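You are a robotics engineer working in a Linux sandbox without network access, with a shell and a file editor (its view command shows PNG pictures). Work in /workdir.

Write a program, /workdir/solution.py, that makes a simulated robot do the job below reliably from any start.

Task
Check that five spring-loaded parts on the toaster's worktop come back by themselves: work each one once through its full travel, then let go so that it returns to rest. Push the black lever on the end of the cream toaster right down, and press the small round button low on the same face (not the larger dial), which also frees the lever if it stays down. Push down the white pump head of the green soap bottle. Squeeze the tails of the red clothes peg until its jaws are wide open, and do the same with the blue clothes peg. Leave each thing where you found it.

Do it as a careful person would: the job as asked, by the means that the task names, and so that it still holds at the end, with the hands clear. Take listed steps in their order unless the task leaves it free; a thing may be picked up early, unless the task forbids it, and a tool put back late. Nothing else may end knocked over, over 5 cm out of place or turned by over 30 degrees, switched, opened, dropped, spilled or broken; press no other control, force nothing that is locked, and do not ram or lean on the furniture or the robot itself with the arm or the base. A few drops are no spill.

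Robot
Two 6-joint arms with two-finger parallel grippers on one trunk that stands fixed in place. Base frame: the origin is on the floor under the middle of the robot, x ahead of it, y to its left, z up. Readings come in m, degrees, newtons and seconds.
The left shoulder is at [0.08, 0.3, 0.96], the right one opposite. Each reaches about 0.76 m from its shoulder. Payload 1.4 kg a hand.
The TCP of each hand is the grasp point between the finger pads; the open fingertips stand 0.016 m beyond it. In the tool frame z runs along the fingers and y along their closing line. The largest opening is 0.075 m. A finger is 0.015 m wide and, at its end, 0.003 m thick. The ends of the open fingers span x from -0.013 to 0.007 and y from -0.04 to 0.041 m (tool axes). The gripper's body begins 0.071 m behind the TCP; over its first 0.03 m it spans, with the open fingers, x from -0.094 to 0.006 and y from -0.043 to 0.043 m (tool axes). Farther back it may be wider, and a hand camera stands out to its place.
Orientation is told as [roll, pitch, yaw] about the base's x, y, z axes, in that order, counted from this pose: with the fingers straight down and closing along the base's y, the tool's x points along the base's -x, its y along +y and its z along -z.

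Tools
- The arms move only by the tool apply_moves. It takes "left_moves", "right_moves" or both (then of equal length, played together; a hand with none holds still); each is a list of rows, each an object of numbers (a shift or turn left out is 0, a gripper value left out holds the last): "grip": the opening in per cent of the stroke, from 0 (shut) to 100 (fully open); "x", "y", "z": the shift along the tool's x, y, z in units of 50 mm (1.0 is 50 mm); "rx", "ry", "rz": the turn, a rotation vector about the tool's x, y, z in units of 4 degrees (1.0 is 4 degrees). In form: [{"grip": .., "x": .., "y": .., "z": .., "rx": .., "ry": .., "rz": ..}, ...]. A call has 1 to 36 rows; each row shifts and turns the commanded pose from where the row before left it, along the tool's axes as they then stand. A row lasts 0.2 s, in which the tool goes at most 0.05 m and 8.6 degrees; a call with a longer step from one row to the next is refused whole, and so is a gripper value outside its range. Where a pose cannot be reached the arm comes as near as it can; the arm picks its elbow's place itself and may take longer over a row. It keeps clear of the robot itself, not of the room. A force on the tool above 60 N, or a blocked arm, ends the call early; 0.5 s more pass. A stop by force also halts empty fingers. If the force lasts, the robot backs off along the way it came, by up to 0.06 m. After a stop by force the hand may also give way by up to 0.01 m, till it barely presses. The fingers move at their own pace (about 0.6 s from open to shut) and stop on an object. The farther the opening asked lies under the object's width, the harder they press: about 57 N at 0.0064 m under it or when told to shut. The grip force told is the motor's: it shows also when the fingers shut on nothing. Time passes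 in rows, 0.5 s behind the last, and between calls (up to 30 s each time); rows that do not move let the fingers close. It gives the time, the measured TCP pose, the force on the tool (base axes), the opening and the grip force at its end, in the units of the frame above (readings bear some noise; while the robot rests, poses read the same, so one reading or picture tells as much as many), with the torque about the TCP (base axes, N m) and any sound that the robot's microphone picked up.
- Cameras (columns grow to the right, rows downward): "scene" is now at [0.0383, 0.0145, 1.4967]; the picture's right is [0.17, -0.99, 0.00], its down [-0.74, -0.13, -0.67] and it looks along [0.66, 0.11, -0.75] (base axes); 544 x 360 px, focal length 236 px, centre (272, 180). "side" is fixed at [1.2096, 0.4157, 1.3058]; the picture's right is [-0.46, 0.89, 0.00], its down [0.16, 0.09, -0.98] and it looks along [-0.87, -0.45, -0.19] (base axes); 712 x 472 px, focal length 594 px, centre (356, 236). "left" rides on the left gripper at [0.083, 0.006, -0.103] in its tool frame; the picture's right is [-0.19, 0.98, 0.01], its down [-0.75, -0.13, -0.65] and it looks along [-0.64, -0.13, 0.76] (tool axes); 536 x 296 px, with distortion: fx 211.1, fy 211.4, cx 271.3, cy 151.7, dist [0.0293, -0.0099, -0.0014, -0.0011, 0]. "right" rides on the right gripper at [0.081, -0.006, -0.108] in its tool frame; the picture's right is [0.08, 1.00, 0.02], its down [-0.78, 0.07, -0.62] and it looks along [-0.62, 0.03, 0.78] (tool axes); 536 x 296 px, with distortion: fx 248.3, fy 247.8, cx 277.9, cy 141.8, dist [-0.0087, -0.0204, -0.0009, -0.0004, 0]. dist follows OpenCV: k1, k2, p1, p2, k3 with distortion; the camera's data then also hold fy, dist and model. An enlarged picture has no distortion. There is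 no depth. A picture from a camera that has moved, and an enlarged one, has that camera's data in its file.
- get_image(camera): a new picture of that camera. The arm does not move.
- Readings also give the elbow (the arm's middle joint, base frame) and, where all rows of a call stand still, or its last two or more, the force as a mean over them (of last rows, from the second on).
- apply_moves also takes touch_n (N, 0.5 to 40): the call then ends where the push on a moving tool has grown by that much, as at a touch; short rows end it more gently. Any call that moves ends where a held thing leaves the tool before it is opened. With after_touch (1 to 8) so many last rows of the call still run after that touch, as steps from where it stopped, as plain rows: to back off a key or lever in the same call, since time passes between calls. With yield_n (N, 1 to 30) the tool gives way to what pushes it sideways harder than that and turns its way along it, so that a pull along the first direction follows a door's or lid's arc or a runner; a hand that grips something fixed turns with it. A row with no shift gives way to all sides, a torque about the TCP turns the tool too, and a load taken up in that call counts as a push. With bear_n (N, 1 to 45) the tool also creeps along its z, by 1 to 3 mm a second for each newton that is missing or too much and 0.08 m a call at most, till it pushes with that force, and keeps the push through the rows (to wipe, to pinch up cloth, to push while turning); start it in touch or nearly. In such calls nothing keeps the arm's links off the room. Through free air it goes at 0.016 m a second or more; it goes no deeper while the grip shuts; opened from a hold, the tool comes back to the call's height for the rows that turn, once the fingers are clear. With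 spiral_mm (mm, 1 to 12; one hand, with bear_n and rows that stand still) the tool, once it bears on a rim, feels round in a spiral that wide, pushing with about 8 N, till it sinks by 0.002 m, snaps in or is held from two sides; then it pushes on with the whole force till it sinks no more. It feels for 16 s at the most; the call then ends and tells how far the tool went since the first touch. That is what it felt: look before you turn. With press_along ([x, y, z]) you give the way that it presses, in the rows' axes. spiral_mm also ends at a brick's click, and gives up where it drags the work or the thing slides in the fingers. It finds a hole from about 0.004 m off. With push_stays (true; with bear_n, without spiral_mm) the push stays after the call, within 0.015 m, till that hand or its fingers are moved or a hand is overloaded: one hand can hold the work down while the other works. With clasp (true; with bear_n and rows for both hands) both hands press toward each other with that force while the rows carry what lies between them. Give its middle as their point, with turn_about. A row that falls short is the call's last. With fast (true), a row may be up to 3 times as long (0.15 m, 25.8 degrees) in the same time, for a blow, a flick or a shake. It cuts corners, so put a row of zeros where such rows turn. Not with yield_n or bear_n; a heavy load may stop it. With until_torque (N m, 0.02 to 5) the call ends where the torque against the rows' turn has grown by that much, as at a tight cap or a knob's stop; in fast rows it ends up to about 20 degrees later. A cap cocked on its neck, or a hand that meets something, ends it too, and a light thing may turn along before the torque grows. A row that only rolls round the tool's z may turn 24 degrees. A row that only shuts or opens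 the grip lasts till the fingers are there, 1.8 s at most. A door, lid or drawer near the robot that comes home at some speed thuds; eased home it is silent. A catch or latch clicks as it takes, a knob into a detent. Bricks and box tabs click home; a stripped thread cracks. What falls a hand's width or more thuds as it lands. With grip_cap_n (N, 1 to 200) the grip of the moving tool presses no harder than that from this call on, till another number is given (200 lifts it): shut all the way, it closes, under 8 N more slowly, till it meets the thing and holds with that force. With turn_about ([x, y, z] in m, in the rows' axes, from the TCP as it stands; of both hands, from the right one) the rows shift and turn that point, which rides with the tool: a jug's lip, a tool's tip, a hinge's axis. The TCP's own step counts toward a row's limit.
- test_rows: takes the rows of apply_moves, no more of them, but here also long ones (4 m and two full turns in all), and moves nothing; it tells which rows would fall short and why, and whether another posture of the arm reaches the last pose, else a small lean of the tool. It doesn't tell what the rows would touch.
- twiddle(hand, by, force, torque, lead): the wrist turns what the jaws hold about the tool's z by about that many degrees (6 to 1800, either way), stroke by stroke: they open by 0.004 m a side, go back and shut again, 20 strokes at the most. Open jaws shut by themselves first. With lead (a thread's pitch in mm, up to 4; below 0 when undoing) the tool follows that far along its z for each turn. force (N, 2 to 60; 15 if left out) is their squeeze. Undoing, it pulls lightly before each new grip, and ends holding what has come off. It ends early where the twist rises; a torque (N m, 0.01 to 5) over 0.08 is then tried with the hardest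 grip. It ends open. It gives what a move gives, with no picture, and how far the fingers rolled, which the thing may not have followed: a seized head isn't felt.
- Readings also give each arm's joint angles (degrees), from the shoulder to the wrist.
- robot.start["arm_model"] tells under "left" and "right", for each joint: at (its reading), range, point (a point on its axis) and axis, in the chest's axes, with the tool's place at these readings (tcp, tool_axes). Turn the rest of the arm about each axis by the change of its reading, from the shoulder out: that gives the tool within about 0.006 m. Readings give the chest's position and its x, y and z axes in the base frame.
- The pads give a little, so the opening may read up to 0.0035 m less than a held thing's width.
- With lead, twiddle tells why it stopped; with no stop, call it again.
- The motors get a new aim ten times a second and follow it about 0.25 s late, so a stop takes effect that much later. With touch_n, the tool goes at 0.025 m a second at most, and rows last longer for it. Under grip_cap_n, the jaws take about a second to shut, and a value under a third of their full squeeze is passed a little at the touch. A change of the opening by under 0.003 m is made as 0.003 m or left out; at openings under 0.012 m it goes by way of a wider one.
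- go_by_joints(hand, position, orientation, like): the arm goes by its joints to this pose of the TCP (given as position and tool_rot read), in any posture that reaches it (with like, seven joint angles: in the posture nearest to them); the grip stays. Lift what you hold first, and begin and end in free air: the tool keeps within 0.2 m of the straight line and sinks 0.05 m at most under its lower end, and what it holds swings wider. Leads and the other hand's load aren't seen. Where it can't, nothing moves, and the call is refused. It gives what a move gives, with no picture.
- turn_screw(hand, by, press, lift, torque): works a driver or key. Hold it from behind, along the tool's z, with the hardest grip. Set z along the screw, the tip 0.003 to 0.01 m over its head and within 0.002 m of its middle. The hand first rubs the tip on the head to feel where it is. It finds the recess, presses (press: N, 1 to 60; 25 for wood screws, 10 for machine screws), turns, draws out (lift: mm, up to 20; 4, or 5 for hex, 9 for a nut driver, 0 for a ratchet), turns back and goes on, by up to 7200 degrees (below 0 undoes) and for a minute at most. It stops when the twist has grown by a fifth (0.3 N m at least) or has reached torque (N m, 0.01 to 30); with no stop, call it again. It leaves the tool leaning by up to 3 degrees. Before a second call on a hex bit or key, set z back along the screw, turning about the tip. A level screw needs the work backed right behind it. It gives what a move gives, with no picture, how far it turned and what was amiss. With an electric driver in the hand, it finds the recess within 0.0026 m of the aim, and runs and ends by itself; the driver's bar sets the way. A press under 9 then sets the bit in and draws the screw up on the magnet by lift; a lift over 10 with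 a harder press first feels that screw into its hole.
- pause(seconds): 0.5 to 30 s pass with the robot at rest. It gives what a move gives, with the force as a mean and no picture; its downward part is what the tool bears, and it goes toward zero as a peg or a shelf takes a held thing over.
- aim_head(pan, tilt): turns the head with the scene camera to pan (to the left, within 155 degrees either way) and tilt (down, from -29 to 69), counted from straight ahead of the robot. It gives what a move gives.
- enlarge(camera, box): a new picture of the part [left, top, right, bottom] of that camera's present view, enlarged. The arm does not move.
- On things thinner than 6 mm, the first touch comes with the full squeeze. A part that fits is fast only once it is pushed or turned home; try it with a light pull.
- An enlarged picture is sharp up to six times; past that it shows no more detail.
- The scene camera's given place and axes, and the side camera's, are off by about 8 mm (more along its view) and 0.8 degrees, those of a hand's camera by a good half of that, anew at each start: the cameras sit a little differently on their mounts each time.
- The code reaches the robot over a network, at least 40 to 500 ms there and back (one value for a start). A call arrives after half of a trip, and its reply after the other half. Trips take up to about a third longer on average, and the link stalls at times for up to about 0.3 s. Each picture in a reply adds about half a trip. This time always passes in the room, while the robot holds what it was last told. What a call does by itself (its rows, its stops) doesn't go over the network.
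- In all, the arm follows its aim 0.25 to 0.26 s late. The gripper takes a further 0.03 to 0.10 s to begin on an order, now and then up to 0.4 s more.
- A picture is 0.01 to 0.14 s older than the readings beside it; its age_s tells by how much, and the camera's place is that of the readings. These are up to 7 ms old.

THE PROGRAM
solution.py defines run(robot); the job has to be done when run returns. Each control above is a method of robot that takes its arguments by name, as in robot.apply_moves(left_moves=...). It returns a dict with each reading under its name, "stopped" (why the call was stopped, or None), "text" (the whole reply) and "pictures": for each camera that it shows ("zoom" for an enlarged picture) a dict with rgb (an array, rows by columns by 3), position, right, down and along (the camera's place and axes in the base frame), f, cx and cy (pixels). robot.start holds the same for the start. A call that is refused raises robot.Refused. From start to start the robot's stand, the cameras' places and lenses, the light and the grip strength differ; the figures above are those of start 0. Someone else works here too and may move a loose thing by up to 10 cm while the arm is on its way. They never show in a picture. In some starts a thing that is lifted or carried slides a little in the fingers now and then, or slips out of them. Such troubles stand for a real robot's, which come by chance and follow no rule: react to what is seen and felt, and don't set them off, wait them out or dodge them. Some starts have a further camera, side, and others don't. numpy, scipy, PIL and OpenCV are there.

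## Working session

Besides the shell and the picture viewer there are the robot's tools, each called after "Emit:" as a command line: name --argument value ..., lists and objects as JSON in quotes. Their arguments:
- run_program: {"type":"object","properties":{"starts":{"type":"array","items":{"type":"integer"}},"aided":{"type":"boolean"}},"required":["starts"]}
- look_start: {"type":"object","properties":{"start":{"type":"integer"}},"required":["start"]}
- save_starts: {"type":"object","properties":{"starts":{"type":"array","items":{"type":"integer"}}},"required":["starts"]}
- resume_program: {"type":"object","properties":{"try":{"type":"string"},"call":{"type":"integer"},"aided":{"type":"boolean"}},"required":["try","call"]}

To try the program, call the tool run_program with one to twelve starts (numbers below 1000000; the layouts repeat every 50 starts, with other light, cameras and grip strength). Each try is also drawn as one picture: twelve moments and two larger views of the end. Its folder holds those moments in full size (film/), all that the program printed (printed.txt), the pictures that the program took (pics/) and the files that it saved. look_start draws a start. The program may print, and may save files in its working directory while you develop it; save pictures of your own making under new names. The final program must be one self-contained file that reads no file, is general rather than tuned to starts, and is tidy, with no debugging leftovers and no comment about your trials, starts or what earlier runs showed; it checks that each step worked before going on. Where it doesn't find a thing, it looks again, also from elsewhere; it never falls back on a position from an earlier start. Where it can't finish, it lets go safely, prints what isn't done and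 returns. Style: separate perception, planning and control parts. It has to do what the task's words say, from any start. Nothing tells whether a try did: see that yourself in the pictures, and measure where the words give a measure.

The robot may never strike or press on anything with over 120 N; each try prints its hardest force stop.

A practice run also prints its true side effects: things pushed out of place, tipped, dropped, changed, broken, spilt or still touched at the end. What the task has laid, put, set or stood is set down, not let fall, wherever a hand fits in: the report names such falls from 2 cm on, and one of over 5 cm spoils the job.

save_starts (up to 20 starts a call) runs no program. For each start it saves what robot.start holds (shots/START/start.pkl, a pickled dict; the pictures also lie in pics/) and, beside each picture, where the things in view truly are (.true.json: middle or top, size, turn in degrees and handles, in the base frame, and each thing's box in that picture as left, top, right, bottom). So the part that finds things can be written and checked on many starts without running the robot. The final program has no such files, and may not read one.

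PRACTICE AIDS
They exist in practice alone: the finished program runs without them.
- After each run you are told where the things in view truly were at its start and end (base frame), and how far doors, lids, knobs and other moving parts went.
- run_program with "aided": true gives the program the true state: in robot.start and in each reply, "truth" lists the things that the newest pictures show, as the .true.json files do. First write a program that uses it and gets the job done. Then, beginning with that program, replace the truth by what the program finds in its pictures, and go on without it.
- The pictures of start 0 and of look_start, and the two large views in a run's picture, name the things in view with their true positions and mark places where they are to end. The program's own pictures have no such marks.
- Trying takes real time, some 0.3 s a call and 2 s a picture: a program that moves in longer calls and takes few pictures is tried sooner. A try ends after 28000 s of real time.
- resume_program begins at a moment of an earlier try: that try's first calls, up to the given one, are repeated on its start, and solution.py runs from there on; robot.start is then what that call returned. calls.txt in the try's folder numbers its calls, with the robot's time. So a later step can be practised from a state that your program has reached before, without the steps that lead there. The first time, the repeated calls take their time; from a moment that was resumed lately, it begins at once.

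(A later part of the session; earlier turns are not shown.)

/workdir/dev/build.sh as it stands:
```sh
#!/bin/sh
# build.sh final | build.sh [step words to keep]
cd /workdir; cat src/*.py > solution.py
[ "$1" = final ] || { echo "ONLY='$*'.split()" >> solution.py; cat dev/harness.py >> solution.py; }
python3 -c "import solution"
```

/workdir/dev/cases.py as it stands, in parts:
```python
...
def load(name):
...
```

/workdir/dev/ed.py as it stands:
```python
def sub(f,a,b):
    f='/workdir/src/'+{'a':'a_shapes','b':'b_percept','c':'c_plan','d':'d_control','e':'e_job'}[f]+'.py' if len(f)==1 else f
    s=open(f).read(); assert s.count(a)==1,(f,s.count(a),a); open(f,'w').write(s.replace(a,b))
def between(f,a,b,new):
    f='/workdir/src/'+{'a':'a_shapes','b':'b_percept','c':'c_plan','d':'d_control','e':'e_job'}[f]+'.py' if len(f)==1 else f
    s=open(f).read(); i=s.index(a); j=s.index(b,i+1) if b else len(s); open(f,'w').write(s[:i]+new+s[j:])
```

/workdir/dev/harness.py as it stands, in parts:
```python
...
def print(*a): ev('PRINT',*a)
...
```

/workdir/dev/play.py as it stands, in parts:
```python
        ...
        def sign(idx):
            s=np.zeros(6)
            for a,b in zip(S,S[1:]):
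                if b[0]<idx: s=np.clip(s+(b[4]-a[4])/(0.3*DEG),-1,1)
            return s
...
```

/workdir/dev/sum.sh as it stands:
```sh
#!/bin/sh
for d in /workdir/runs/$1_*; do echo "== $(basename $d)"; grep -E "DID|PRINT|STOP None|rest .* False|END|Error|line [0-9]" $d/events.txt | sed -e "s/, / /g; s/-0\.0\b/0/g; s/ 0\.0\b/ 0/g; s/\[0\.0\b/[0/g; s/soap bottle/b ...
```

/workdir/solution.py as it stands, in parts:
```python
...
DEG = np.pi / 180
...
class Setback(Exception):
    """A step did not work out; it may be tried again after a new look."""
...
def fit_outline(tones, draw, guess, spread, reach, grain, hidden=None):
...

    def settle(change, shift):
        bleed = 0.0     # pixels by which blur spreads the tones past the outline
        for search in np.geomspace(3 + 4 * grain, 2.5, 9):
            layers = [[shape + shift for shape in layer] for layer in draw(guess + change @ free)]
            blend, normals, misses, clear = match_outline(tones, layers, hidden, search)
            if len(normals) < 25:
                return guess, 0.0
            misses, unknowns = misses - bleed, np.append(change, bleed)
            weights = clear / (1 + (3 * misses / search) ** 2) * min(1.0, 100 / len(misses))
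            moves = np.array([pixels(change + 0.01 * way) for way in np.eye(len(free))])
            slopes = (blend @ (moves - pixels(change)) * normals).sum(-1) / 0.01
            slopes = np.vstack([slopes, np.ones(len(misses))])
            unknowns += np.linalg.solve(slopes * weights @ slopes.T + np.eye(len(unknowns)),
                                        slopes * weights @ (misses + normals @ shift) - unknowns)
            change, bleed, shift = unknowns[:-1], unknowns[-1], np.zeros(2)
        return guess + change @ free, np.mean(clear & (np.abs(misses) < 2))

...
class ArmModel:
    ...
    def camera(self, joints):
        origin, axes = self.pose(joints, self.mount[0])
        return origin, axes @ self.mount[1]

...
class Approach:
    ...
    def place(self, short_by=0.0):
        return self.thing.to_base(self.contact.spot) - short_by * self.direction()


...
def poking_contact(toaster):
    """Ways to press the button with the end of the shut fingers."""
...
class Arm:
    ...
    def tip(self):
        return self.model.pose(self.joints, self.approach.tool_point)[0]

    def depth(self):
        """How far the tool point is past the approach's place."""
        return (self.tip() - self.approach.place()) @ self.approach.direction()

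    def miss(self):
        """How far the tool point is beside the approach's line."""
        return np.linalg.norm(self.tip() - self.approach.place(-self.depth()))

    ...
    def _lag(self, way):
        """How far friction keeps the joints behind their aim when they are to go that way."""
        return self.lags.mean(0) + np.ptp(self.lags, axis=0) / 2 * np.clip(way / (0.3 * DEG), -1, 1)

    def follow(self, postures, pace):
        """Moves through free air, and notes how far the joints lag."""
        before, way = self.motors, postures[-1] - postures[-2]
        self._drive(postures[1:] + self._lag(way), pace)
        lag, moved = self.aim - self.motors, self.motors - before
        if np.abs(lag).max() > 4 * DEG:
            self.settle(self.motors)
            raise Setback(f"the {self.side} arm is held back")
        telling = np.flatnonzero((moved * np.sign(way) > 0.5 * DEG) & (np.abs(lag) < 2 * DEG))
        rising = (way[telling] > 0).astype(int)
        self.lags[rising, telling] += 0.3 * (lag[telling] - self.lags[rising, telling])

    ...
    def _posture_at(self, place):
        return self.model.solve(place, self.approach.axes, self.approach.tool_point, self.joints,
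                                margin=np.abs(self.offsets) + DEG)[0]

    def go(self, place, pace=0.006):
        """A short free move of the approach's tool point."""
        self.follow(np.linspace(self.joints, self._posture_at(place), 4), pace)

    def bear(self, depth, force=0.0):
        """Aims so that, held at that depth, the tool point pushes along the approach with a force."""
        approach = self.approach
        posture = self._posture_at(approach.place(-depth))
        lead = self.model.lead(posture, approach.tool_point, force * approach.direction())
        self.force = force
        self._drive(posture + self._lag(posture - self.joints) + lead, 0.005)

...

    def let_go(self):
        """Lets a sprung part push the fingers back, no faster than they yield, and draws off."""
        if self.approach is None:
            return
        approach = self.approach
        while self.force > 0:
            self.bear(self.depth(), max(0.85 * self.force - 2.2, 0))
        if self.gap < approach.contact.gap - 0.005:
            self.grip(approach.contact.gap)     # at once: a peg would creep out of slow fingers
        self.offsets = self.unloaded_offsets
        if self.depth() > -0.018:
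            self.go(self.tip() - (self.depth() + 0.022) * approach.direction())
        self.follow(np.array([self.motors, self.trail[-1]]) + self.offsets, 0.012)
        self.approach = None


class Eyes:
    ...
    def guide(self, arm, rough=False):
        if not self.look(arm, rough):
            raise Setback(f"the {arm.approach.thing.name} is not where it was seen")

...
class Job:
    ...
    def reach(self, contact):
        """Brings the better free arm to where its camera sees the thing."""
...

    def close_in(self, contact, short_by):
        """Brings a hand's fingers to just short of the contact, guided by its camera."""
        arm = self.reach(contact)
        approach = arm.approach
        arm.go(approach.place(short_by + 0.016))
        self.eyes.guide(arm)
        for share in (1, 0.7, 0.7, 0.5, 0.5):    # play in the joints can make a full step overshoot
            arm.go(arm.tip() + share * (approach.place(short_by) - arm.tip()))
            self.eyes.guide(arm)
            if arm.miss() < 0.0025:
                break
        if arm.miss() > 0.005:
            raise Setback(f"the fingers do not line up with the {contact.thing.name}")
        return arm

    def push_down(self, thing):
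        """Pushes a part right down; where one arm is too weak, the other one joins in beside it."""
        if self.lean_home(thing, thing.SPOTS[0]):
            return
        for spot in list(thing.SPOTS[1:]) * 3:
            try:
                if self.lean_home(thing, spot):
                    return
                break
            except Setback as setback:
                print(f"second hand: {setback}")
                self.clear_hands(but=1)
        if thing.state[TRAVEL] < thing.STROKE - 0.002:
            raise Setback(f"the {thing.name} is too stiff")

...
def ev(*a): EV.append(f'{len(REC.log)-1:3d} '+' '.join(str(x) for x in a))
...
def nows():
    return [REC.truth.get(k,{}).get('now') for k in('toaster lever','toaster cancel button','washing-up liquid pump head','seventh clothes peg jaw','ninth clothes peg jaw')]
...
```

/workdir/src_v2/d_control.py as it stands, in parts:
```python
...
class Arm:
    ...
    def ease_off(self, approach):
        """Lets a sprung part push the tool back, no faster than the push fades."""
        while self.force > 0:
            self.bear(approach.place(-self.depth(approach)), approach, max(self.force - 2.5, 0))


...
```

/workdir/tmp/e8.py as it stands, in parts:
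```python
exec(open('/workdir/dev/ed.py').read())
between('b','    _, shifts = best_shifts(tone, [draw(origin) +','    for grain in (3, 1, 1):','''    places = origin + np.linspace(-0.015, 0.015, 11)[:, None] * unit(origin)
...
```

```bash
cd /workdir && sh dev/sum.sh 030
```

```text
== 030_start1
 47 push_down toaster None [(r 12.0 0 [-0.9 0 -76.0])] [0.076 0 0 0 0]
 84 press_button toaster None [(r 12.0 0 [8.3 -2.2 -0.3])] [0 0.002 0 0 0]
131 push_down bottle None [(l 24.2 0 [0.7 0.8 -16.1])] [0 0 0.016 0 0]
172 squeeze red peg None [] [0 0 0 0 0]
202 squeeze blue peg None [] [0 0 0 0 0]
205 PRINT All five parts came back.
205 END t 275.9 cpu 42 moved [(toas 0 0) (soap 0 0) (red  12 13) (blue 3 1)]
== 030_start2
 39 push_down toaster None [(r 14.0 0 [-0.2 -1.2 -76.4])] [0.076 0 0 0 0]
 75 press_button toaster None [(r 9.0 0 [6.8 1.1 -1.1])] [0 0.002 0 0 0]
113 push_down bottle None [(l 18.0 0 [-0.4 0 -15.7])] [0 0 0.016 0 0]
152 squeeze red peg None [] [0 0 0 0 0]
184 squeeze blue peg None [] [0 0 0 0 0]
187 PRINT All five parts came back.
187 END t 247.8 cpu 38 moved [(toas 0 0) (soap 1 1) (red  6 0) (blue 3 1)]
== 030_start4
 44 push_down toaster None [(r 20.0 0 [-0.7 -0.9 -76.1])] [0.076 0 0 0 0]
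 81 press_button toaster None [(r 9.0 0 [8.1 -0.1 -1.5])] [0 0.002 0 0 0]
147 push_down bottle None [(l 38.0 0 [-1.3 2.0 -15.7]) (r 6.0 0 [0.5 -2.1 -16.7])] [0 0 0.016 0 0]
197 squeeze red peg None [] [0 0 0 0 0]
230 squeeze blue peg None [] [0 0 0 0 0]
233 PRINT All five parts came back.
233 END t 313.4 cpu 44 moved [(toas 0 0) (soap 0 0) (red  1 -1) (blue 1 0)]
== 030_start5
 49 push_down toaster None [(r 32.2 0 [-1.2 -1.3 -76.7])] [0.076 0 0 0 0]
 83 press_button toaster None [(r 13.5 0 [7.1 -2.0 0.7])] [0 0.002 0 0 0]
123 push_down bottle None [(l 16.0 0 [-1.2 1.8 -16.0])] [0 0 0.016 0 0]
163 squeeze red peg None [] [0 0 0 0 0]
196 squeeze blue peg None [] [0 0 0 0 0]
199 PRINT All five parts came back.
199 END t 303.1 cpu 38 moved [(toas 0 0) (soap 1 1) (red  10 11) (blue 2 3)]
== 030_start6
 38 push_down toaster None [(r 12.0 0 [-1.3 0 -76.4])] [0.076 0 0 0 0]
 65 press_button toaster None [(r 9.0 0 [6.2 -1.9 0.1])] [0 0.002 0 0 0]
133 push_down bottle None [(l 8.0 0 [-0.1 -1.2 -14.3]) (r 15.0 0 [-2.0 1.8 -13.7])] [0 0 0.016 0 0]
180 squeeze red peg None [] [0 0 0 0 0]
216 squeeze blue peg None [] [0 0 0 0 0]
219 PRINT All five parts came back.
219 END t 318.0 cpu 42 moved [(toas 0 0) (soap 1 0) (red  5 1) (blue 2 0)]
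== 030_start7
 39 push_down toaster None [(r 10.0 0 [-0.5 -1.4 -75.9])] [0.076 0 0 0 0]
 67 press_button toaster None [(r 0 0 [-6.5 -1.3 -10.5])] [0.0754 0 0 0 0]
 67 PRINT toaster button: the fingers do not line up with the toaster
 98 press_button toaster None [(r 12.0 0 [8.2 -1.0 -0.9])] [0 0.002 0 0 0]
174 push_down bottle None [(l 32.2 0 [1.2 -0.6 -12.7]) (r 10.0 0 [-0.8 -1.4 -17.9])] [0 0 0.016 0 0]
224 squeeze red peg None [] [0 0 0 0 0]
256 squeeze blue peg None [] [0 0 0 0 0]
259 PRINT All five parts came back.
259 END t 390.9 cpu 49 moved [(toas 2 -1) (soap 0 -1) (red  2 1) (blue 2 0)]
```

```bash
cd /workdir && cat dev/evs.sh; sh dev/evs.sh 030_start6 72 135 | cut -c1-190; echo; sh dev/evs.sh 030_start7 50 68 | cut -c1-190
```

```text
#!/bin/sh
# evs.sh RUN_start FROM TO [exclude-regex]
awk -v a=$2 -v b=$3 '$1+0>=a && $1+0<=b' /workdir/runs/$1/events.txt | grep -v -E " (${4:-mount}) " | sed -e "s/('err', //; s/, / /g; s/-0\.0\b/0/g; s/ 0\.0\b/ 0/g; s/soap bottle/bottle/" | cut -c1-135
 74 head toaster [0.97] [-2.0 1.1 4.4 -0.5 0 0])
 75 rest toaster True [0.97 0.6]
 77 head toaster [0.97] [-2.0 1.1 4.4 -0.5 0 0])
 78 head bottle [0.96] [7.9 1.0 0.8 -0.2 0 0])
 79 head red peg [1.0 0.99 0.46 0.43] [2.1 3.1 4.4 -1.0 -3.3 0])
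 80 head blue peg [1.0 1.0 0.48 0.51] [0.3 4.5 4.4 -1.1 -1.1 0])
 80 plan bottle 42.3 [-52 90 -90] tipover -90 askew 0
 80 plan bottle 31.9 [68 90 -90] tipover -90 askew 0
 81 grip right 0 43.2 rel None [0 0 0 0 0] None
 83 look bottle [0.57] [0.9 -4.6 -1.5 -0.1 0 0]) off [0.0 0.2 0 1.5 1.7 -3.5] rel [8.9 24.3 72.3] trav 0
 84 go right miss [-0.6 0.4 4.0] rel [0.7 -0.1 28.0]
 85 look bottle [0.47] [1.1 -3.7 -1.3 0 0 0]) off [0 0.3 0 1.5 2.0 -3.7] rel [-1.0 1.5 27.4] trav 0
 86 go right miss [-0.2 -1.1 -2.3] rel [-0.2 1.1 5.7]
 87 look bottle [0.43] [1.8 -2.5 -1.0 0.1 0 0]) off [-0.1 0.3 0.1 1.4 2.3 -4.5] rel [-1.5 3.4 6.4] trav 0
 88 go right miss [-0.6 -2.0 -2.4] rel [-0.6 3.1 5.1]
 90 look bottle [0.5] [3.4 -3.9 -1.7 0.5 0 0]) off [-0.1 0.2 0.1 1.9 3.0 -4.9] rel [-0.2 2.9 4.9] trav 0
 90 look bottle [0.38] [3.4 -3.9 -1.7 0.5 0 0]) off [-0.1 0.2 0.1 1.9 3.0 -4.9] rel [-0.2 2.9 4.9] trav 0
 91 go right miss [-0.9 -0.3 -0.3] rel [0.7 1.5 6.8]
 92 look bottle [0.46] [4.6 -5.0 -1.4 0.6 0 0]) off [0.0 0.2 0.1 1.7 3.0 -5.4] rel [2.9 0.1 7.5] trav 0
 93 go right miss [-0.7 -0.9 4.4] rel [1.8 1.1 12.2]
 94 look bottle [0.49] [3.7 -6.1 -2.1 0.5 0 0]) off [0.1 0.2 0.1 2.1 2.7 -5.2] rel [2.8 -0.8 11.4] trav 0
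 95 go right miss [-0.4 0.3 2.1] rel [1.9 -0.6 11.8]
 96 look bottle [0.48] [3.4 -5.8 -2.3 0.4 0 0]) off [0.1 0.2 0.1 2.3 2.4 -5.3] rel [2.2 -0.7 10.7] trav 0
 97 bear 0 rel [0.5 -0.2 0.6] F [-0.4 0.4 1.2] [0 0 0 0 0] [0 0 0 0]
 98 bear 2.0 rel [1.5 -1.0 -1.5] F [-5.1 -1.8 1.1] [0 0 0 0 0] [0 0 0 0]
 99 bear 4.0 rel [0.7 -0.4 -2.2] F [3.1 2.8 4.5] [0 0 0.0002 0 0] [0 0 0 0]
100 bear 6.0 rel [1.4 -1.1 -6.2] F [-3.4 -0.1 5.5] [0 0 0.0028 0 0] [0 0 0 0]
101 bear 8.0 rel [0.5 -0.5 -12.5] F [-3.7 0.1 6.8] [0 0 0.0061 0 0] [0 0 0 0]
102 bear 8.0 rel [1.6 -1.3 -11.7] F [-0.3 0.3 8.7] [0 0 0.0061 0 0] [0 0 0 0]
104 look bottle [0.39] [3.4 -5.8 -2.3 0.4 0 0]) off [0.1 0.2 0.1 2.3 2.4 -5.3] rel [1.6 -1.3 -11.7] trav 0
104 look bottle [0.33] [3.4 -5.8 -2.3 0.4 0 0]) off [0.1 0.2 0.1 2.3 2.4 -5.3] rel [1.6 -1.3 -11.7] trav 0
105 bear 10.0 rel [0.7 -0.3 -15.9] F [-2.8 -1.1 7.9] [0 0 0.0088 0 0] [0 0 0 0]
106 look bottle [0.44] [2.9 -5.4 -4.0 0.5 0 22.6]) off [0.0 -0.1 -0.1 1.9 2.7 -5.4] rel [-0.7 0.9 -6.5] trav 0.0226
107 bear 12.0 rel [1.2 -1.1 -11.3] F [-1.5 -0.9 11.2] [0 0 0.0116 0 0] [0 0 0 0]
109 look bottle [0.44] [2.2 -3.5 -2.9 0.2 0 20.8]) off [0 -0.1 -0.2 0.8 2.4 -5.4] rel [0.0 0.7 -7.5] trav 0.0208
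109 look bottle [0.36] [2.2 -3.5 -2.9 0.2 0 20.8]) off [0 -0.1 -0.2 0.8 2.4 -5.4] rel [0.0 0.7 -7.5] trav 0.0208
110 bear 14.0 rel [0.3 0.3 -12.6] F [2.7 0.3 13.5] [0 0 0.0154 0 0] [0 0 0 0]
112 look bottle [0.44] [5.1 -4.4 -2.2 1.0 0 20.2]) off [-0.1 -0.2 -0.2 0.1 4.0 -4.2] rel [-1.6 2.3 -10.7] trav 0.0202
112 look bottle [0.36] [5.1 -4.4 -2.2 1.0 0 20.2]) off [-0.1 -0.2 -0.2 0.1 4.0 -4.2] rel [-1.6 2.3 -10.7] trav 0.0202
113 bear 15.0 rel [-2.0 1.8 -13.7] F [-5.1 -1.3 16.2] [0 0 0.016 0 0] [0 0 0 0]
115 look bottle [0.42] [5.1 -4.4 -2.2 1.0 0 20.2]) off [-0.1 -0.2 -0.2 0.1 4.0 -4.2] rel [-2.0 1.8 -13.7] trav 0.0202
115 look bottle [0.37] [5.1 -4.4 -2.2 1.0 0 20.2]) off [-0.1 -0.2 -0.2 0.1 4.0 -4.2] rel [-2.0 1.8 -13.7] trav 0.0202
115 plan bottle 18.1 [-68 90 -90] tipover -90 askew 0
116 grip left 0 41.8 rel None [0 0 0.016 0 0] None
118 look bottle [0.87] [-2.9 2.1 -5.8 0.2 0 10.7]) off [-0.1 -0.2 0 3.4 1.4 1.3] rel [17.9 -20.6 58.1] trav 0.0107
119 go left miss [-0.2 -0.7 3.6] rel [0 0.7 16.9]
120 look bottle [0.65] [-2.7 1.5 -5.5 0.3 0 10.7]) off [-0.1 -0.1 0 3.4 1.1 1.5] rel [1.1 0.5 16.2] trav 0.0107
121 go left miss [-0.4 -0.1 -3.0] rel [0.3 0.2 -5.7]
122 look bottle [0.74] [-1.3 -0.2 -6.1 0.5 0 10.7]) off [-0.1 -0.2 0 3.6 0.5 1.1] rel [4.0 -0.5 -5.1] trav 0.0107
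123 go left miss [0.3 1.5 4.4] rel [1.4 -1.7 1.0]
124 look bottle [0.75] [-1.9 -0.3 -6.5 0.7 0 10.7]) off [-0.1 -0.3 0 3.9 0.2 0.6] rel [1.9 -1.4 1.0] trav 0.0107
125 bear 0 rel [0.3 -1.0 -8.1] F [-0.5 0.5 1.0] [0 0 0.016 0 0] [0 0 0 0]
126 bear 2.0 rel [0.4 -1.0 -10.0] F [-4.9 0.6 0.6] [0 0 0.016 0 0] [0 0 0 0]
127 look bottle [0.75] [-4.0 0.8 -5.0 0.8 0 14.0]) off [0 0 0.1 3.4 0.2 0.5] rel [-2.6 -0.4 -13.7] trav 0.014
128 bear 4.0 rel [-2.0 -1.7 -14.0] F [6.6 -0.5 3.3] [0 0 0.016 0 0] [0 0 0 0]
129 look bottle [0.73] [-3.3 0.9 -4.0 0.8 0 14.4]) off [0 0 0 2.7 0 0.6] rel [-1.0 -0.9 -13.7] trav 0.0144
130 bear 6.0 rel [-1.4 -1.1 -15.6] F [1.6 -0.2 5.6] [0 0 0.016 0 0] [0 0 0 0]
131 look bottle [0.75] [-3.2 1.0 -3.8 0.8 0 14.7]) off [0 0 0 2.4 0 1.0] rel [-1.3 -1.0 -14.4] trav 0.0147
132 bear 8.0 rel [-1.1 0.2 -15.6] F [-3.7 0.3 8.4] [0 0 0.016 0 0] [0 0 0 0]
133 look bottle [0.73] [-2.4 -0.2 -3.4 0.7 0 14.7]) off [-0.1 0 0 1.9 0 1.1] rel [-0.1 -1.2 -14.3] trav 0.0147
133 DID push_down bottle None [('l' 8.0 0 [-0.1 -1.2 -14.3]) ('r' 15.0 0 [-2.0 1.8 -13.7])] [0 0 0.016 0 0]
134 bear 4.6 rel [0 -1.0 -12.4] F [-4.3 0.9 5.0] [0 0 0.016 0 0] [0 0 0 0]
135 bear 1.7 rel [-0.1 -1.1 -10.7] F [5.9 -0.1 3.0] [0 0 0.016 0 0] [0 0 0 0]

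 50 head bottle [0.92] [10.8 -9.5 -1.2 0 0 0])
 51 head red peg [1.0 1.0 0.56 0.53] [2.8 -9.6 5.9 -0.3 -0.8 0])
 52 head blue peg [1.0 1.0 0.42 0.39] [1.1 -10.2 5.9 -0.4 -1.1 0])
 52 plan toaster 10.3 [-30 70 -90] tipover -70 askew -19
 52 plan toaster 0.9 [-40 70 -60] tipover -54 askew -21
 53 grip right 0 41.8 rel None [0.0754 0 0 0 0] None
 55 look toaster [1.0] [-4.0 2.8 6.1 -1.0 0 0.6]) off [-0.9 0.1 0.1 0.4 -1.0 -1.6] rel [-64.0 -24.1 19.3] trav 0.076
 56 go right miss [-0.2 0.3 0.5] rel [-22.3 0 0.5]
 57 look toaster [0.94] [-3.8 1.2 5.2 -1.0 0 0.6]) off [-0.8 0 0.1 0.5 -1.3 -1.8] rel [-24.5 1.7 1.7] trav 0.076
 58 go right miss [-1.0 0.6 -2.3] rel [-7.1 -0.3 -2.3]
 59 look toaster [0.95] [-4.0 1.2 5.4 -0.9 0 0.6]) off [-0.9 0 0.1 0.6 -1.4 -1.7] rel [-6.8 -0.4 -3.3] trav 0.076
 60 go right miss [-1.2 -0.4 -6.0] rel [-6.7 -1.3 -7.0]
 61 look toaster [0.95] [-4.1 1.1 5.0 -0.8 0 0.6]) off [-0.9 0 0.1 0.6 -1.4 -1.7] rel [-6.6 -1.1 -6.0] trav 0.076
 62 go right miss [-0.6 -0.1 -6.3] rel [-6.6 -0.9 -8.0]
 63 look toaster [0.95] [-4.1 1.0 5.0 -0.8 0 0.6]) off [-0.9 0 0.1 0.6 -1.4 -1.7] rel [-6.6 -0.9 -8.2] trav 0.076
 64 go right miss [-1.2 -0.5 -6.3] rel [-6.7 -1.7 -10.4]
 65 look toaster [0.96] [-4.0 1.1 5.2 -0.8 0 0.6]) off [-0.9 0 0.1 0.7 -1.4 -1.7] rel [-6.7 -2.0 -10.9] trav 0.076
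 66 go right miss [-0.7 -0.3 -5.6] rel [-6.6 -1.7 -11.0]
 67 look toaster [0.95] [-4.2 1.1 5.0 -0.8 0 0.6]) off [-0.9 0 0.1 0.6 -1.4 -1.7] rel [-6.5 -1.3 -10.5] trav 0.076
 67 DID press_button toaster None [('r' 0 0 [-6.5 -1.3 -10.5])] [0.0754 0 0 0 0]
 67 PRINT toaster button: the fingers do not line up with the toaster
 68 go right miss [-1.7 -0.8 -3.6] rel [-22.6 -3.1 -14.1]
```

```bash
cd /workdir && python3 - <<'EOF'
import pickle,numpy as np
np.set_printoptions(precision=2,suppress=True,linewidth=200)
F,D,L=pickle.load(open('runs/030_start7/fits.pkl','rb'))
for i,side,pace,aim,mot,lags in D:
    if 40<=i<=70 and side=='right': print(i,pace,'mot',np.degrees(mot),'lag',np.degrees(aim-mot),'lo',np.degrees(lags[0]),'hi',np.degrees(lags[1]))
EOF
cat dev/ov.py; python3 dev/ov.py 2 1.0 30s6:83,30s6:87,30s6:106,30s6:118
```

```text
40 0.005 mot [ 36.5  41.1 101.6 -52.8 166.9 -86.9] lag [ 0.02  2.21  0.84  3.73 -0.49  2.38] lo [-0.28 -0.62 -0.66 -0.5  -0.4  -0.03] hi [0.28 0.73 0.48 0.75 0.32 0.28]
41 0.005 mot [ 36.6  40.9 101.2 -51.1 167.3 -86.6] lag [ 0.01  1.19 -0.2   2.17 -0.66  1.43] lo [-0.28 -0.62 -0.66 -0.5  -0.4  -0.03] hi [0.28 0.73 0.48 0.75 0.32 0.28]
42 0.005 mot [ 36.5  40.9 100.8 -50.5 167.6 -86.2] lag [ 0.02  0.35 -0.15  0.43 -1.2   0.38] lo [-0.28 -0.62 -0.66 -0.5  -0.4  -0.03] hi [0.28 0.73 0.48 0.75 0.32 0.28]
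43 0.005 mot [ 36.6  40.8 101.2 -52.  166.9 -87. ] lag [ 0.01 -0.07  0.02  0.92 -0.5   0.9 ] lo [-0.28 -0.62 -0.66 -0.5  -0.4  -0.03] hi [0.28 0.73 0.48 0.75 0.32 0.28]
44 0.006 mot [ 36.5  31.2  93.4 -34.5 167.1 -87.4] lag [ 0.1  -1.01 -1.09  1.84  0.52  0.71] lo [-0.28 -0.62 -0.66 -0.5  -0.4  -0.03] hi [0.28 0.73 0.48 0.75 0.32 0.28]
45 0.012 mot [ 37.7  21.  101.5 -31.6 167.8 -89.9] lag [ 0.22 -1.1   0.52  0.34  0.12 -0.23] lo [-0.28 -0.74 -0.79 -0.5  -0.4  -0.03] hi [0.28 0.73 0.48 1.08 0.32 0.28]
46 0.027 mot [ -7.9 -15.6  98.8  61.2  90.    0.2] lag [-0.08  0.05 -0.31  0.76 -0.3   0.28] lo [-0.28 -0.85 -0.79 -0.5  -0.4  -0.09] hi [0.26 0.73 0.49 0.86 0.26 0.28]
54 0.027 mot [ 41.5  40.2  72.2  44.5 158.5   7.6] lag [ 0.27  0.66 -0.08 -0.13  0.76  0.13] lo [-0.22 -0.58 -0.79 -0.5  -0.37 -0.09] hi [0.26 0.73 0.49 0.83 0.26 0.28]
56 0.006 mot [ 36.9  45.4  69.4  31.9 156.9  -3.5] lag [-0.25  0.17  0.74 -2.2  -0.54 -1.17] lo [-0.22 -0.58 -0.58 -0.38 -0.37 -0.09] hi [0.27 0.71 0.49 0.83 0.41 0.23]
58 0.006 mot [ 34.9  45.2  71.3  27.  155.9  -7.5] lag [-0.32 -1.11  1.4  -2.   -0.41 -1.19] lo [-0.23 -0.58 -0.18 -0.38 -0.42 -0.41] hi [0.27 0.55 0.49 0.83 0.41 0.23]
60 0.006 mot [ 34.9  45.3  72.1  26.1 155.9  -8.3] lag [-0.02 -1.2   1.06 -1.3   0.16 -0.55] lo [-0.26 -0.58 -0.18 -0.38 -0.42 -0.65] hi [0.27 0.55 0.76 0.83 0.41 0.23]
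62 0.006 mot [ 34.9  45.1  73.1  24.6 155.9  -8.4] lag [-0.02 -0.99  0.36 -0.43  0.16 -0.13] lo [-0.26 -0.58 -0.18 -0.66 -0.42 -0.62] hi [0.27 0.55 0.85 0.83 0.41 0.23]
64 0.006 mot [ 34.9  45.1  73.6  24.2 155.9  -8.4] lag [-0.01 -0.73 -0.2   0.04  0.19 -0.03] lo [-0.26 -0.58 -0.18 -0.59 -0.42 -0.62] hi [0.27 0.55 0.71 0.83 0.41 0.23]
66 0.006 mot [ 34.9  45.1  73.7  23.9 155.9  -8.6] lag [-0.01 -0.85 -0.16  0.03  0.14  0.14] lo [-0.26 -0.58 -0.18 -0.59 -0.42 -0.62] hi [0.27 0.55 0.43 0.83 0.41 0.23]
68 0.006 mot [ 36.7  45.2  73.7  27.4 156.9  -4.9] lag [ 0.25 -0.34 -0.11  0.26  0.57  0.3 ] lo [-0.26 -0.58 -0.18 -0.59 -0.42 -0.62] hi [0.27 0.55 0.43 0.83 0.41 0.23]
69 0.012 mot [ 41.6  40.1  73.6  44.1 158.6   6.7] lag [ 0.22 -0.54 -0.87  1.09  0.86  1.01] lo [-0.26 -0.58 -0.18 -0.59 -0.42 -0.62] hi [0.26 0.55 0.43 0.66 0.46 0.25]
70 0.027 mot [ -7.9 -14.8  98.2  62.1  90.    0. ] lag [-0.16 -0.57  0.67 -0.22 -0.32  0.29] lo [-0.26 -0.57 -0.18 -0.59 -0.42 -0.62] hi [0.25 0.55 0.43 0.78 0.58 0.48]
exec(open('/workdir/dev/common.py').read())
cols,scale=int(sys.argv[1]),float(sys.argv[2]); ims=[];labs=[]
for a in sys.argv[3:]:
    n,idx=a.split(':'); log=getlog(n); F=pickle.load(open(rundir(n)+'/fits.pkl','rb'))[0]
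    for i in map(int,idx.split(',')):
        v=View(list(log[i][2]['pictures'].values())[0]); im=v.rgb.astype(np.uint8); met=0
        if i in F:
            met,sh,hid,*_=max(F[i],key=lambda f:f[0]); hid=None if hid is None else np.unpackbits(hid)[:im.shape[0]*im.shape[1]].reshape(im.shape[:2])
            im=overlay(v,sh,hid)
        ims.append(im); labs.append(f'{n}:{i} {met:.2f}')
mont(ims,'tmp/a.png',cols,scale,labs)Traceback (most recent call last):
  File "/workdir/dev/ov.py", line 4, in <module>
    n,idx=a.split(':'); log=getlog(n); F=pickle.load(open(rundir(n)+'/fits.pkl','rb'))[0]
    ^^^^^
ValueError: too many values to unpack (expected 2)
```

View /workdir/tmp/a.png

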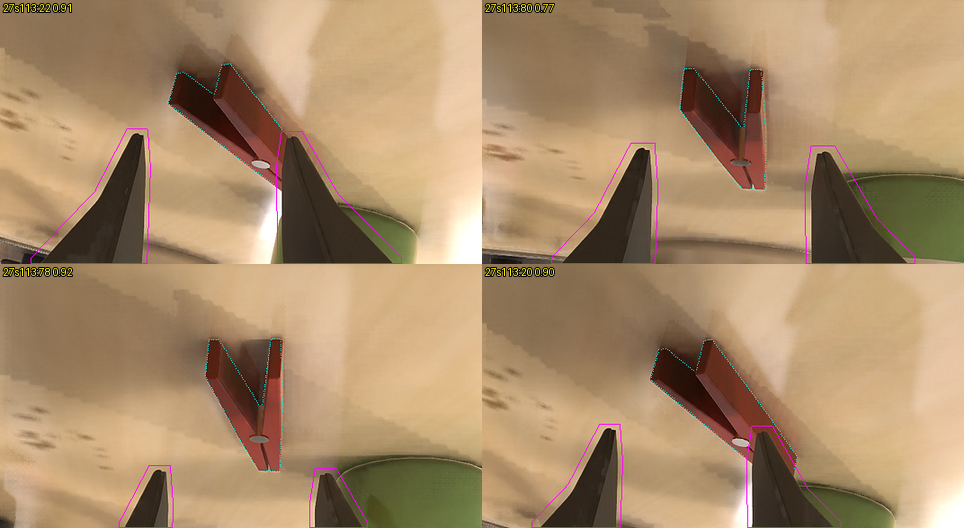

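```bash
cd /workdir && python3 dev/ov.py 2 1.0 30s6:83,87,106,118
```

```text
(no output)
```

View /workdir/tmp/a.png

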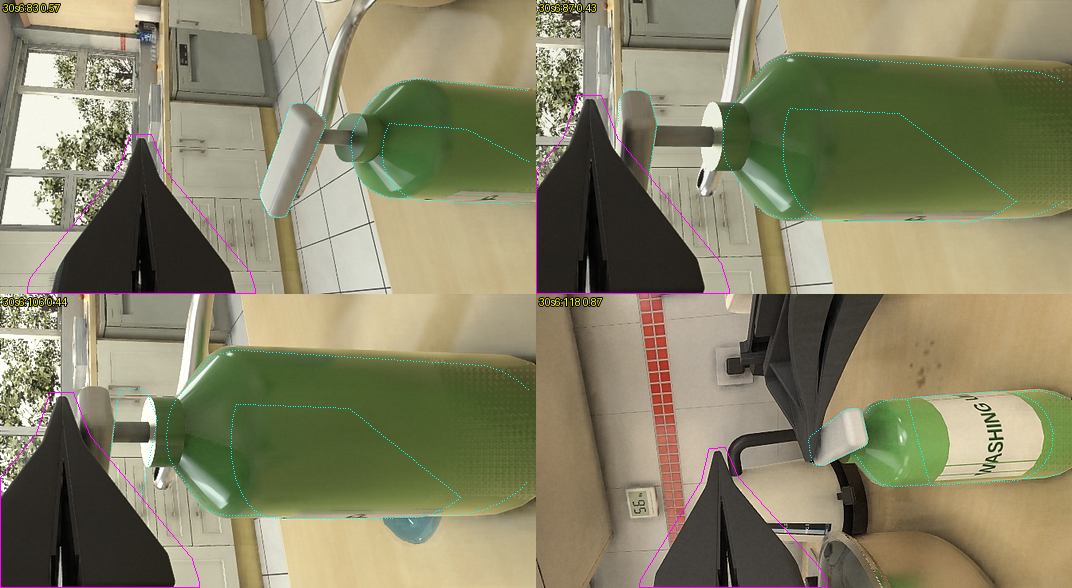

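```bash
cd /workdir && cat > dev/conv.py <<'EOF'
import re,glob,sys,ast,numpy as np
for n in sys.argv[1:]:
  for d in sorted(glob.glob(f'runs/{n}_*')):
    L=open(d+'/events.txt').read().split('\n'); seq=None; out=[]
    for l in L:
        w=l.split()
        if len(w)<2: continue
        if w[1]=='plan': seq=[]; nm=w[2]
        elif seq is not None and w[1]=='look':
            r=ast.literal_eval(re.search(r'rel (\[.*?\])',l).group(1)); 
            if not seq or seq[-1]!=r: seq.append(r)
        elif seq is not None and (w[1] in('bear','DID')):
            if len(seq)>2:
                s=np.array(seq[2:]); but=nm=='toaster' and seq[1][0]<-15
                e=np.linalg.norm(s[:,1:],axis=1) if but else np.linalg.norm(s[:,:2],axis=1)
                out.append(('but' if but else nm[:3])+':'+','.join(f'{x:.1f}' for x in e))
            seq=None
    print(d[5:],' '.join(out))
EOF
python3 dev/conv.py 023 024 025 026 027 028 030
```

```text
023_start0 toa:0.8 but:5.1,5.6,4.0,4.7,3.9 but:2.4 but:1.0 but:3.1,3.8,3.1,2.7 soa:0.5 soa:1.9 red:3.2,3.5,4.0,3.6,3.7 blu:2.3 blu:1.8
023_start13 toa:2.0 but:2.7,2.7,2.5 but:1.3 but:1.1 soa:2.8,2.5,2.3 soa:3.0,2.9,3.6,2.8,2.8 red:0.9 red:0.8 blu:1.3
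023_start3 toa:1.0 but:0.3 but:2.0 but:2.0 but:1.8 but:4.2,2.6 soa:3.4,2.6,2.3 soa:6.1,4.0,4.0,2.6,2.4 red:2.3 blu:0.7
024_start3 but:2.2 but:1.5 but:2.9,2.4 but:1.6 but:0.9
025_start3 but:0.2 but:1.3 but:2.6,3.0,4.9,4.8 but:1.5 but:3.1,4.6,4.7
026_start1 but:2.0 red:2.8,1.8
026_start11 but:1.0 red:1.5
026_start113 but:2.4 red:2.8,1.4 red:3.7,0.5 red:2.9,1.6
026_start13 but:3.3,2.4 red:1.0 red:3.3,2.2
026_start51 but:6.2,5.2,5.0,4.9,4.9 red:3.7,0.9 red:2.8,2.3 red:1.5
026_start60 but:1.4 red:2.6,1.7
026_start61 but:1.4 red:3.2,1.0
026_start63 but:2.9,2.8,2.0 red:0.6 red:1.2 red:4.4,2.2
027_start113 red:0.7 red:3.9,0.3 red:1.7
027_start163 red:0.9
027_start51 red:4.6,1.5
027_start63 red:0.7
028_start101 red:2.5,2.1 blu:0.9
028_start113 red:3.4,1.1 red:5.7,1.8 red:3.1,2.0 red:4.0,0.3 blu:1.7
028_start213 red:0.6 blu:3.1,1.8
028_start5 red:2.2 blu:2.5
028_start8 red:5.0,4.4,2.9,2.8,2.7 blu:2.3
030_start1 toa:3.6,3.5,3.6,3.7,3.6 but:3.0,2.8,3.5,3.5,3.4 soa:5.4,3.3,1.7 red:1.8 blu:1.3
030_start2 toa:0.4 but:5.9,4.0,3.0,2.9,2.8 soa:1.1 red:1.4 blu:1.3
030_start4 toa:0.8 but:2.7,3.0,2.8,2.9,2.9 soa:1.6 soa:3.0,2.4 red:1.0 blu:2.9,2.1
030_start5 toa:1.9 but:2.3 soa:2.2 red:2.3 blu:4.4,1.8
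030_start6 toa:1.5 but:2.3 soa:3.7,2.9,2.9,2.9,2.3 soa:4.0,2.4 red:2.0 blu:3.4,1.5
030_start7 toa:1.5 but:3.3,6.1,8.2,11.1,10.6 but:3.0,4.4,3.6,2.0 soa:3.0,2.8,2.2 soa:6.0,4.2,4.3,4.0,4.0 red:1.0 blu:1.9
```

```bash
cd /workdir && python3 - <<'EOF'
import pickle,numpy as np
np.set_printoptions(precision=1,suppress=True,linewidth=200,floatmode='fixed',sign=' ')
for r,rng in (('030_start1',[(14,32),(60,76)]),('030_start2',[(52,70)])):
  F,D,L=pickle.load(open(f'runs/{r}/fits.pkl','rb'))
  last={}
  print(r)
  for i,side,pace,aim,mot,lags in D:
    if side in last and any(a<=i<=b for a,b in rng) and pace>=0.006: print(i,'daim',np.degrees(aim-last[side][0]),'moved',np.degrees(mot-last[side][1]),'lag',np.degrees(aim-mot),np.degrees(lags[0,:3]),np.degrees(lags[1,:3]))
    last[side]=aim,mot
EOF
sh dev/evs.sh 030_start1 18 32;sh dev/evs.sh 030_start1 62 76
```

```text
030_start1
17 daim [ 43.8  68.3 -48.2 -75.2  75.1 -90.9] moved [ 43.4  67.8 -48.3 -74.5  74.8 -90.2] lag [ 0.4  0.7  0.1 -1.1  0.5 -0.6] [-0.2 -0.4 -0.7] [ 0.3  0.7  0.5]
19 daim [-2.9  3.6 -1.7  2.7 -2.5  0.3] moved [-2.4  3.4 -1.2  1.6 -2.0 -0.1] lag [-0.2  0.9 -0.4 -0.0 -0.0 -0.2] [-0.2 -0.4 -0.5] [ 0.3  0.7  0.5]
21 daim [-0.2  0.9  3.1 -4.3  0.4 -0.2] moved [ 0.0  1.2  1.4 -3.0  0.3 -0.1] lag [-0.4  0.5  1.3 -1.4  0.1 -0.3] [-0.2 -0.4 -0.5] [ 0.3  0.7  0.5]
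23 daim [ 0.2 -0.6 -0.3  0.4  0.2 -0.0] moved [ 0.0  0.1 -0.2  0.9  0.0  0.6] lag [-0.2 -0.2  1.1 -1.9  0.3 -0.9] [-0.2 -0.4 -0.5] [ 0.3  0.7  0.7]
25 daim [ 0.0  0.1  0.0 -0.4 -0.0 -0.3] moved [ 0.0  0.0  0.0 -0.1  0.0  0.0] lag [-0.2 -0.1  1.2 -2.2  0.2 -1.2] [-0.2 -0.4 -0.5] [ 0.3  0.7  0.7]
27 daim [ 0.1  0.3 -0.5  0.1  0.1  0.0] moved [ 0.0  0.0 -0.2  0.1  0.1  0.0] lag [-0.1  0.2  0.8 -2.2  0.2 -1.1] [-0.2 -0.4 -0.5] [ 0.3  0.7  0.7]
29 daim [ 0.0 -0.1  0.1  0.1  0.1 -0.1] moved [ 0.0  0.0 -0.1  0.0  0.0  0.1] lag [-0.1  0.1  1.0 -2.1  0.3 -1.3] [-0.2 -0.4 -0.5] [ 0.3  0.7  0.7]
62 daim [ 47.0  68.4 -40.2 -46.5  65.1 -42.4] moved [ 47.1  66.9 -39.3 -45.8  64.5 -41.3] lag [ 0.2  1.1 -0.5 -0.2  0.8 -0.4] [-0.0 -0.8 -0.3] [ 0.3  0.7  0.8]
64 daim [ -5.5  10.4 -10.3  -4.6  -5.3  -7.6] moved [ -4.9  10.7 -10.2  -4.5  -3.8  -7.3] lag [-0.3  0.8 -0.6 -0.3 -0.7 -0.7] [-0.0 -0.8 -0.4] [ 0.3  0.8  0.8]
66 daim [-1.8  0.2 -0.3 -1.6 -1.3 -1.8] moved [-2.0  0.2 -0.5 -1.3 -1.7 -2.0] lag [-0.1  0.8 -0.4 -0.6 -0.3 -0.5] [-0.1 -0.8 -0.4] [ 0.3  0.8  0.8]
68 daim [ 0.2  0.1 -0.3  0.8  0.4  0.4] moved [ 0.0  0.1 -0.2  0.1  0.0 -0.1] lag [ 0.1  0.8 -0.5  0.1  0.1  0.0] [-0.1 -0.8 -0.4] [ 0.3  0.8  0.8]
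70 daim [ 0.0 -0.0  0.0  0.0  0.0 -0.1] moved [ 0.1  0.1 -0.3  0.1  0.0  0.0] lag [-0.0  0.6 -0.2  0.0  0.1 -0.0] [-0.1 -0.8 -0.4] [ 0.3  0.8  0.8]
72 daim [ 0.1  0.1 -0.4  0.5  0.0  0.1] moved [ 0.0  0.1 -0.2  0.2  0.0  0.1] lag [ 0.1  0.6 -0.4  0.3  0.2 -0.1] [-0.1 -0.8 -0.4] [ 0.3  0.8  0.8]
74 daim [-0.0 -0.1  0.2 -0.2 -0.0  0.1] moved [ 0.0  0.0  0.0  0.1  0.0  0.0] lag [ 0.1  0.5 -0.2  0.0  0.1 -0.0] [-0.1 -0.8 -0.4] [ 0.3  0.8  0.8]
030_start2
55 daim [ 52.9  67.5 -45.2   0.4  69.8   1.1] moved [ 53.1  66.1 -44.4   0.5  68.8   0.9] lag [-0.2  0.9 -0.7  0.3  0.6  0.6] [-0.2 -0.7 -0.6] [ 0.3  0.6  0.6]
57 daim [ -6.0  -1.6   9.9 -23.8  -4.4 -17.0] moved [ -5.9  -0.1   7.8 -22.3  -3.0 -15.8] lag [-0.4 -0.5  1.4 -1.2 -0.8 -0.6] [-0.2 -0.7 -0.6] [ 0.3  0.7  0.6]
59 daim [-1.7 -1.5  2.9 -5.2 -0.8 -3.6] moved [-1.7 -1.2  4.6 -6.6 -1.1 -4.1] lag [-0.4 -0.8 -0.2  0.3 -0.5 -0.1] [-0.2 -0.7 -0.6] [ 0.3  0.7  0.8]
61 daim [ 0.2  0.5 -0.7  0.1  0.8  0.6] moved [ 0.1  0.0 -0.4  0.2  0.2  0.3] lag [-0.2 -0.3 -0.5  0.2  0.1  0.2] [-0.3 -0.7 -0.6] [ 0.3  0.7  0.5]
63 daim [ 0.1  0.1 -0.2  0.3 -0.0  0.1] moved [ 0.0  0.0 -0.2  0.2  0.0  0.0] lag [-0.1 -0.2 -0.5  0.3  0.1  0.3] [-0.3 -0.7 -0.6] [ 0.3  0.7  0.5]
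65 daim [ 0.0  0.1  0.1 -0.0  0.0  0.0] moved [ 0.0  0.1  0.0  0.0  0.0  0.0] lag [-0.1 -0.2 -0.4  0.3  0.1  0.3] [-0.3 -0.7 -0.6] [ 0.3  0.7  0.5]
67 daim [ 0.0  0.1  0.0  0.0  0.0 -0.0] moved [ 0.0  0.0  0.0  0.0  0.0  0.0] lag [-0.1 -0.1 -0.4  0.3  0.1  0.3] [-0.3 -0.7 -0.6] [ 0.3  0.7  0.5]
 18 look toaster [0.96] [6.5 3.0 1.3 -0.9 0 0]) off [-0.3 0.2 -0.1 -3.1 -1.0 -0.1] rel [-23.7 -5.3 52.5] trav 0
 19 go right miss [0.6 0.1 0.7] rel [0.3 0.6 24.7]
 20 look toaster [0.94] [8.8 1.7 1.3 -1.0 0 0]) off [-0.2 0.1 -0.1 -3.1 -1.1 0.1] rel [-3.3 0.3 24.5] trav 0
 21 go right miss [-0.4 3.6 1.2] rel [-3.1 1.9 9.2]
 22 look toaster [0.94] [8.4 1.8 1.3 -1.0 0 0]) off [-0.2 0.1 -0.1 -3.1 -1.2 0.1] rel [-2.6 2.5 9.2] trav 0
 23 go right miss [0.5 2.7 -0.8] rel [-2.6 2.8 7.6]
 24 look toaster [0.94] [8.6 2.0 1.3 -1.0 0 0]) off [-0.2 0.1 -0.1 -3.1 -1.2 0.2] rel [-2.6 2.4 7.5] trav 0
 25 go right miss [0.2 2.5 -0.2] rel [-2.6 2.5 7.7]
 26 look toaster [0.94] [8.6 2.0 1.3 -1.0 0 0]) off [-0.2 0.1 -0.1 -3.1 -1.2 0.2] rel [-2.7 2.4 7.6] trav 0
 27 go right miss [-0.1 1.6 0.8] rel [-2.7 2.2 8.6]
 28 look toaster [0.94] [8.4 1.9 1.4 -1.1 0 0]) off [-0.2 0.2 -0.1 -3.1 -1.3 0.2] rel [-2.6 2.6 8.4] trav 0
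 29 go right miss [0.3 1.9 0.7] rel [-2.6 2.7 8.9]
 30 look toaster [0.94] [8.3 1.9 1.3 -1.0 0 0]) off [-0.2 0.1 -0.1 -3.1 -1.2 0.1] rel [-2.5 2.6 9.1] trav 0
 31 bear 0 rel [-0.7 0.6 1.8] F [2.5 1.6 1.2] [0 0 0 0 0] [0 0 0 0]
 32 bear 2.0 rel [-0.7 0.6 -0.3] F [-5.3 -2.6 1.7] [0.0001 0 0 0 0] [0 0 0 0]
 63 look toaster [1.0] [6.4 1.7 1.4 -1.4 0 0.6]) off [-0.3 0.3 0.1 -2.8 -0.3 1.3] rel [-73.5 -25.5 37.8] trav 0.076
 64 go right miss [-1.7 2.0 -0.2] rel [-24.6 -0.2 -0.2]
 65 look toaster [0.98] [7.1 1.3 0.8 -1.3 0 0.6]) off [-0.3 0.3 0.1 -2.5 -0.6 1.4] rel [-26.0 0 0.3] trav 0.076
 66 go right miss [-0.2 -0.2 2.6] rel [-6.0 -0.3 2.6]
 67 look toaster [0.98] [7.7 1.6 0.7 -1.4 0 0.6]) off [-0.3 0.2 0.1 -2.5 -0.7 1.4] rel [-6.3 -0.8 2.9] trav 0.076
 68 go right miss [-0.4 -0.1 2.1] rel [-6.3 -0.6 3.0]
 69 look toaster [0.99] [7.7 1.5 0.7 -1.4 0 0.6]) off [-0.3 0.2 0.1 -2.5 -0.7 1.5] rel [-6.3 -0.5 2.8] trav 0.076
 70 go right miss [-0.3 1.3 2.6] rel [-7.3 0.4 3.5]
 71 look toaster [0.97] [7.6 2.2 0.7 -1.4 0 0.6]) off [-0.3 0.2 0.1 -2.5 -0.6 1.5] rel [-6.2 -0.1 3.5] trav 0.076
 72 go right miss [0 0.2 1.5] rel [-6.3 0 3.3]
 73 look toaster [0.98] [7.5 2.2 0.6 -1.4 0 0.6]) off [-0.3 0.2 0.1 -2.5 -0.6 1.4] rel [-6.3 0 3.5] trav 0.076
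 74 go right miss [-0.2 0 1.6] rel [-6.3 -0.2 3.3]
 75 look toaster [0.99] [7.6 2.2 0.7 -1.4 0 0.6]) off [-0.3 0.2 0.1 -2.5 -0.6 1.4] rel [-6.3 -0.1 3.4] trav 0.076
 76 bear 0 rel [0.2 0.3 -0.3] F [-6.1 -3.3 0.1] [0.0754 0 0 0 0] [0 0 0 0]
```

```bash
cd /workdir && cat > tmp/e.py <<'EOF'
exec(open('dev/ed.py').read())
between('d','''        telling = np.flatnonzero(''','''    def settle''','''        sense, bounds = np.sign(way), ((way > 0).astype(int), range(6))
        surprise = lag - self.lags[bounds]
        telling = (moved * sense > 0.5 * DEG) | (surprise * sense > 0)
        self.lags[bounds] += 0.35 * surprise * (telling & (np.abs(lag) < 2 * DEG))

''')
sub('d','''np.linspace(self.joints, self._posture_at(place), 4)''','''np.array([self.joints, self._posture_at(place)])''')
sub('d','''    def bear(self, depth, force=0.0):''','''    def bear(self, depth, force=0.0, pace=0.005):''')
sub('d','''self._lag(posture - self.joints) + lead, 0.005)''','''self._lag(posture - self.joints) + lead, pace)''')
between('e','''    def close_in''','''    def push_down''','''    def close_in(self, contact, short_by):
        """Brings a hand's fingers to just short of the contact, guided by its camera."""
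        arm = self.reach(contact)
        arm.go(arm.approach.place(short_by + 0.016))
        self.eyes.guide(arm)
        self.line_up(arm, short_by)
        return arm

    def line_up(self, arm, short_by):
        for share in (1, 0.7, 0.7, 0.5, 0.5):    # play in the joints can make a full step overshoot
            arm.go(arm.tip() + share * (arm.approach.place(short_by) - arm.tip()))
            self.eyes.guide(arm)
            if arm.miss() < 0.0025:
                break
        if arm.miss() > 0.005:
            raise Setback(f"the fingers do not line up with the {arm.approach.thing.name}")

''')
sub('d','''    def let_go(self):
        """Lets a sprung part push the fingers back, no faster than they yield, and draws off."""
        if self.approach is None:
            return
        approach = self.approach
        while self.force > 0:
            self.bear(self.depth(), max(0.85 * self.force - 2.2, 0))
''','''    def ease_off(self):
        """Lets a sprung part push the fingers back, no faster than they yield."""
        while self.force > 0:
            self.bear(self.depth(), max(0.85 * self.force - 2.2, 0))

    def let_go(self):
        """Frees the thing and draws off to where the approach began."""
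        if self.approach is None:
            return
        approach = self.approach
        self.ease_off()
''')
EOF
python3 tmp/e.py && sh dev/build.sh button && cat > dev/x2.py <<'EOF'

def press_button(self, toaster):
    arm = self.close_in(poking_contact(toaster), 0.020)
    arm.sounds=''
    arm.bear(0.002, 9, pace=0.05)
    ev('TAP', arm.sounds, nows(), REC.log[-1][1])
    self.eyes.guide(arm)
Job.press_button=press_button
EOF
cat dev/x2.py >> solution.py
```

```text
(no output)
```

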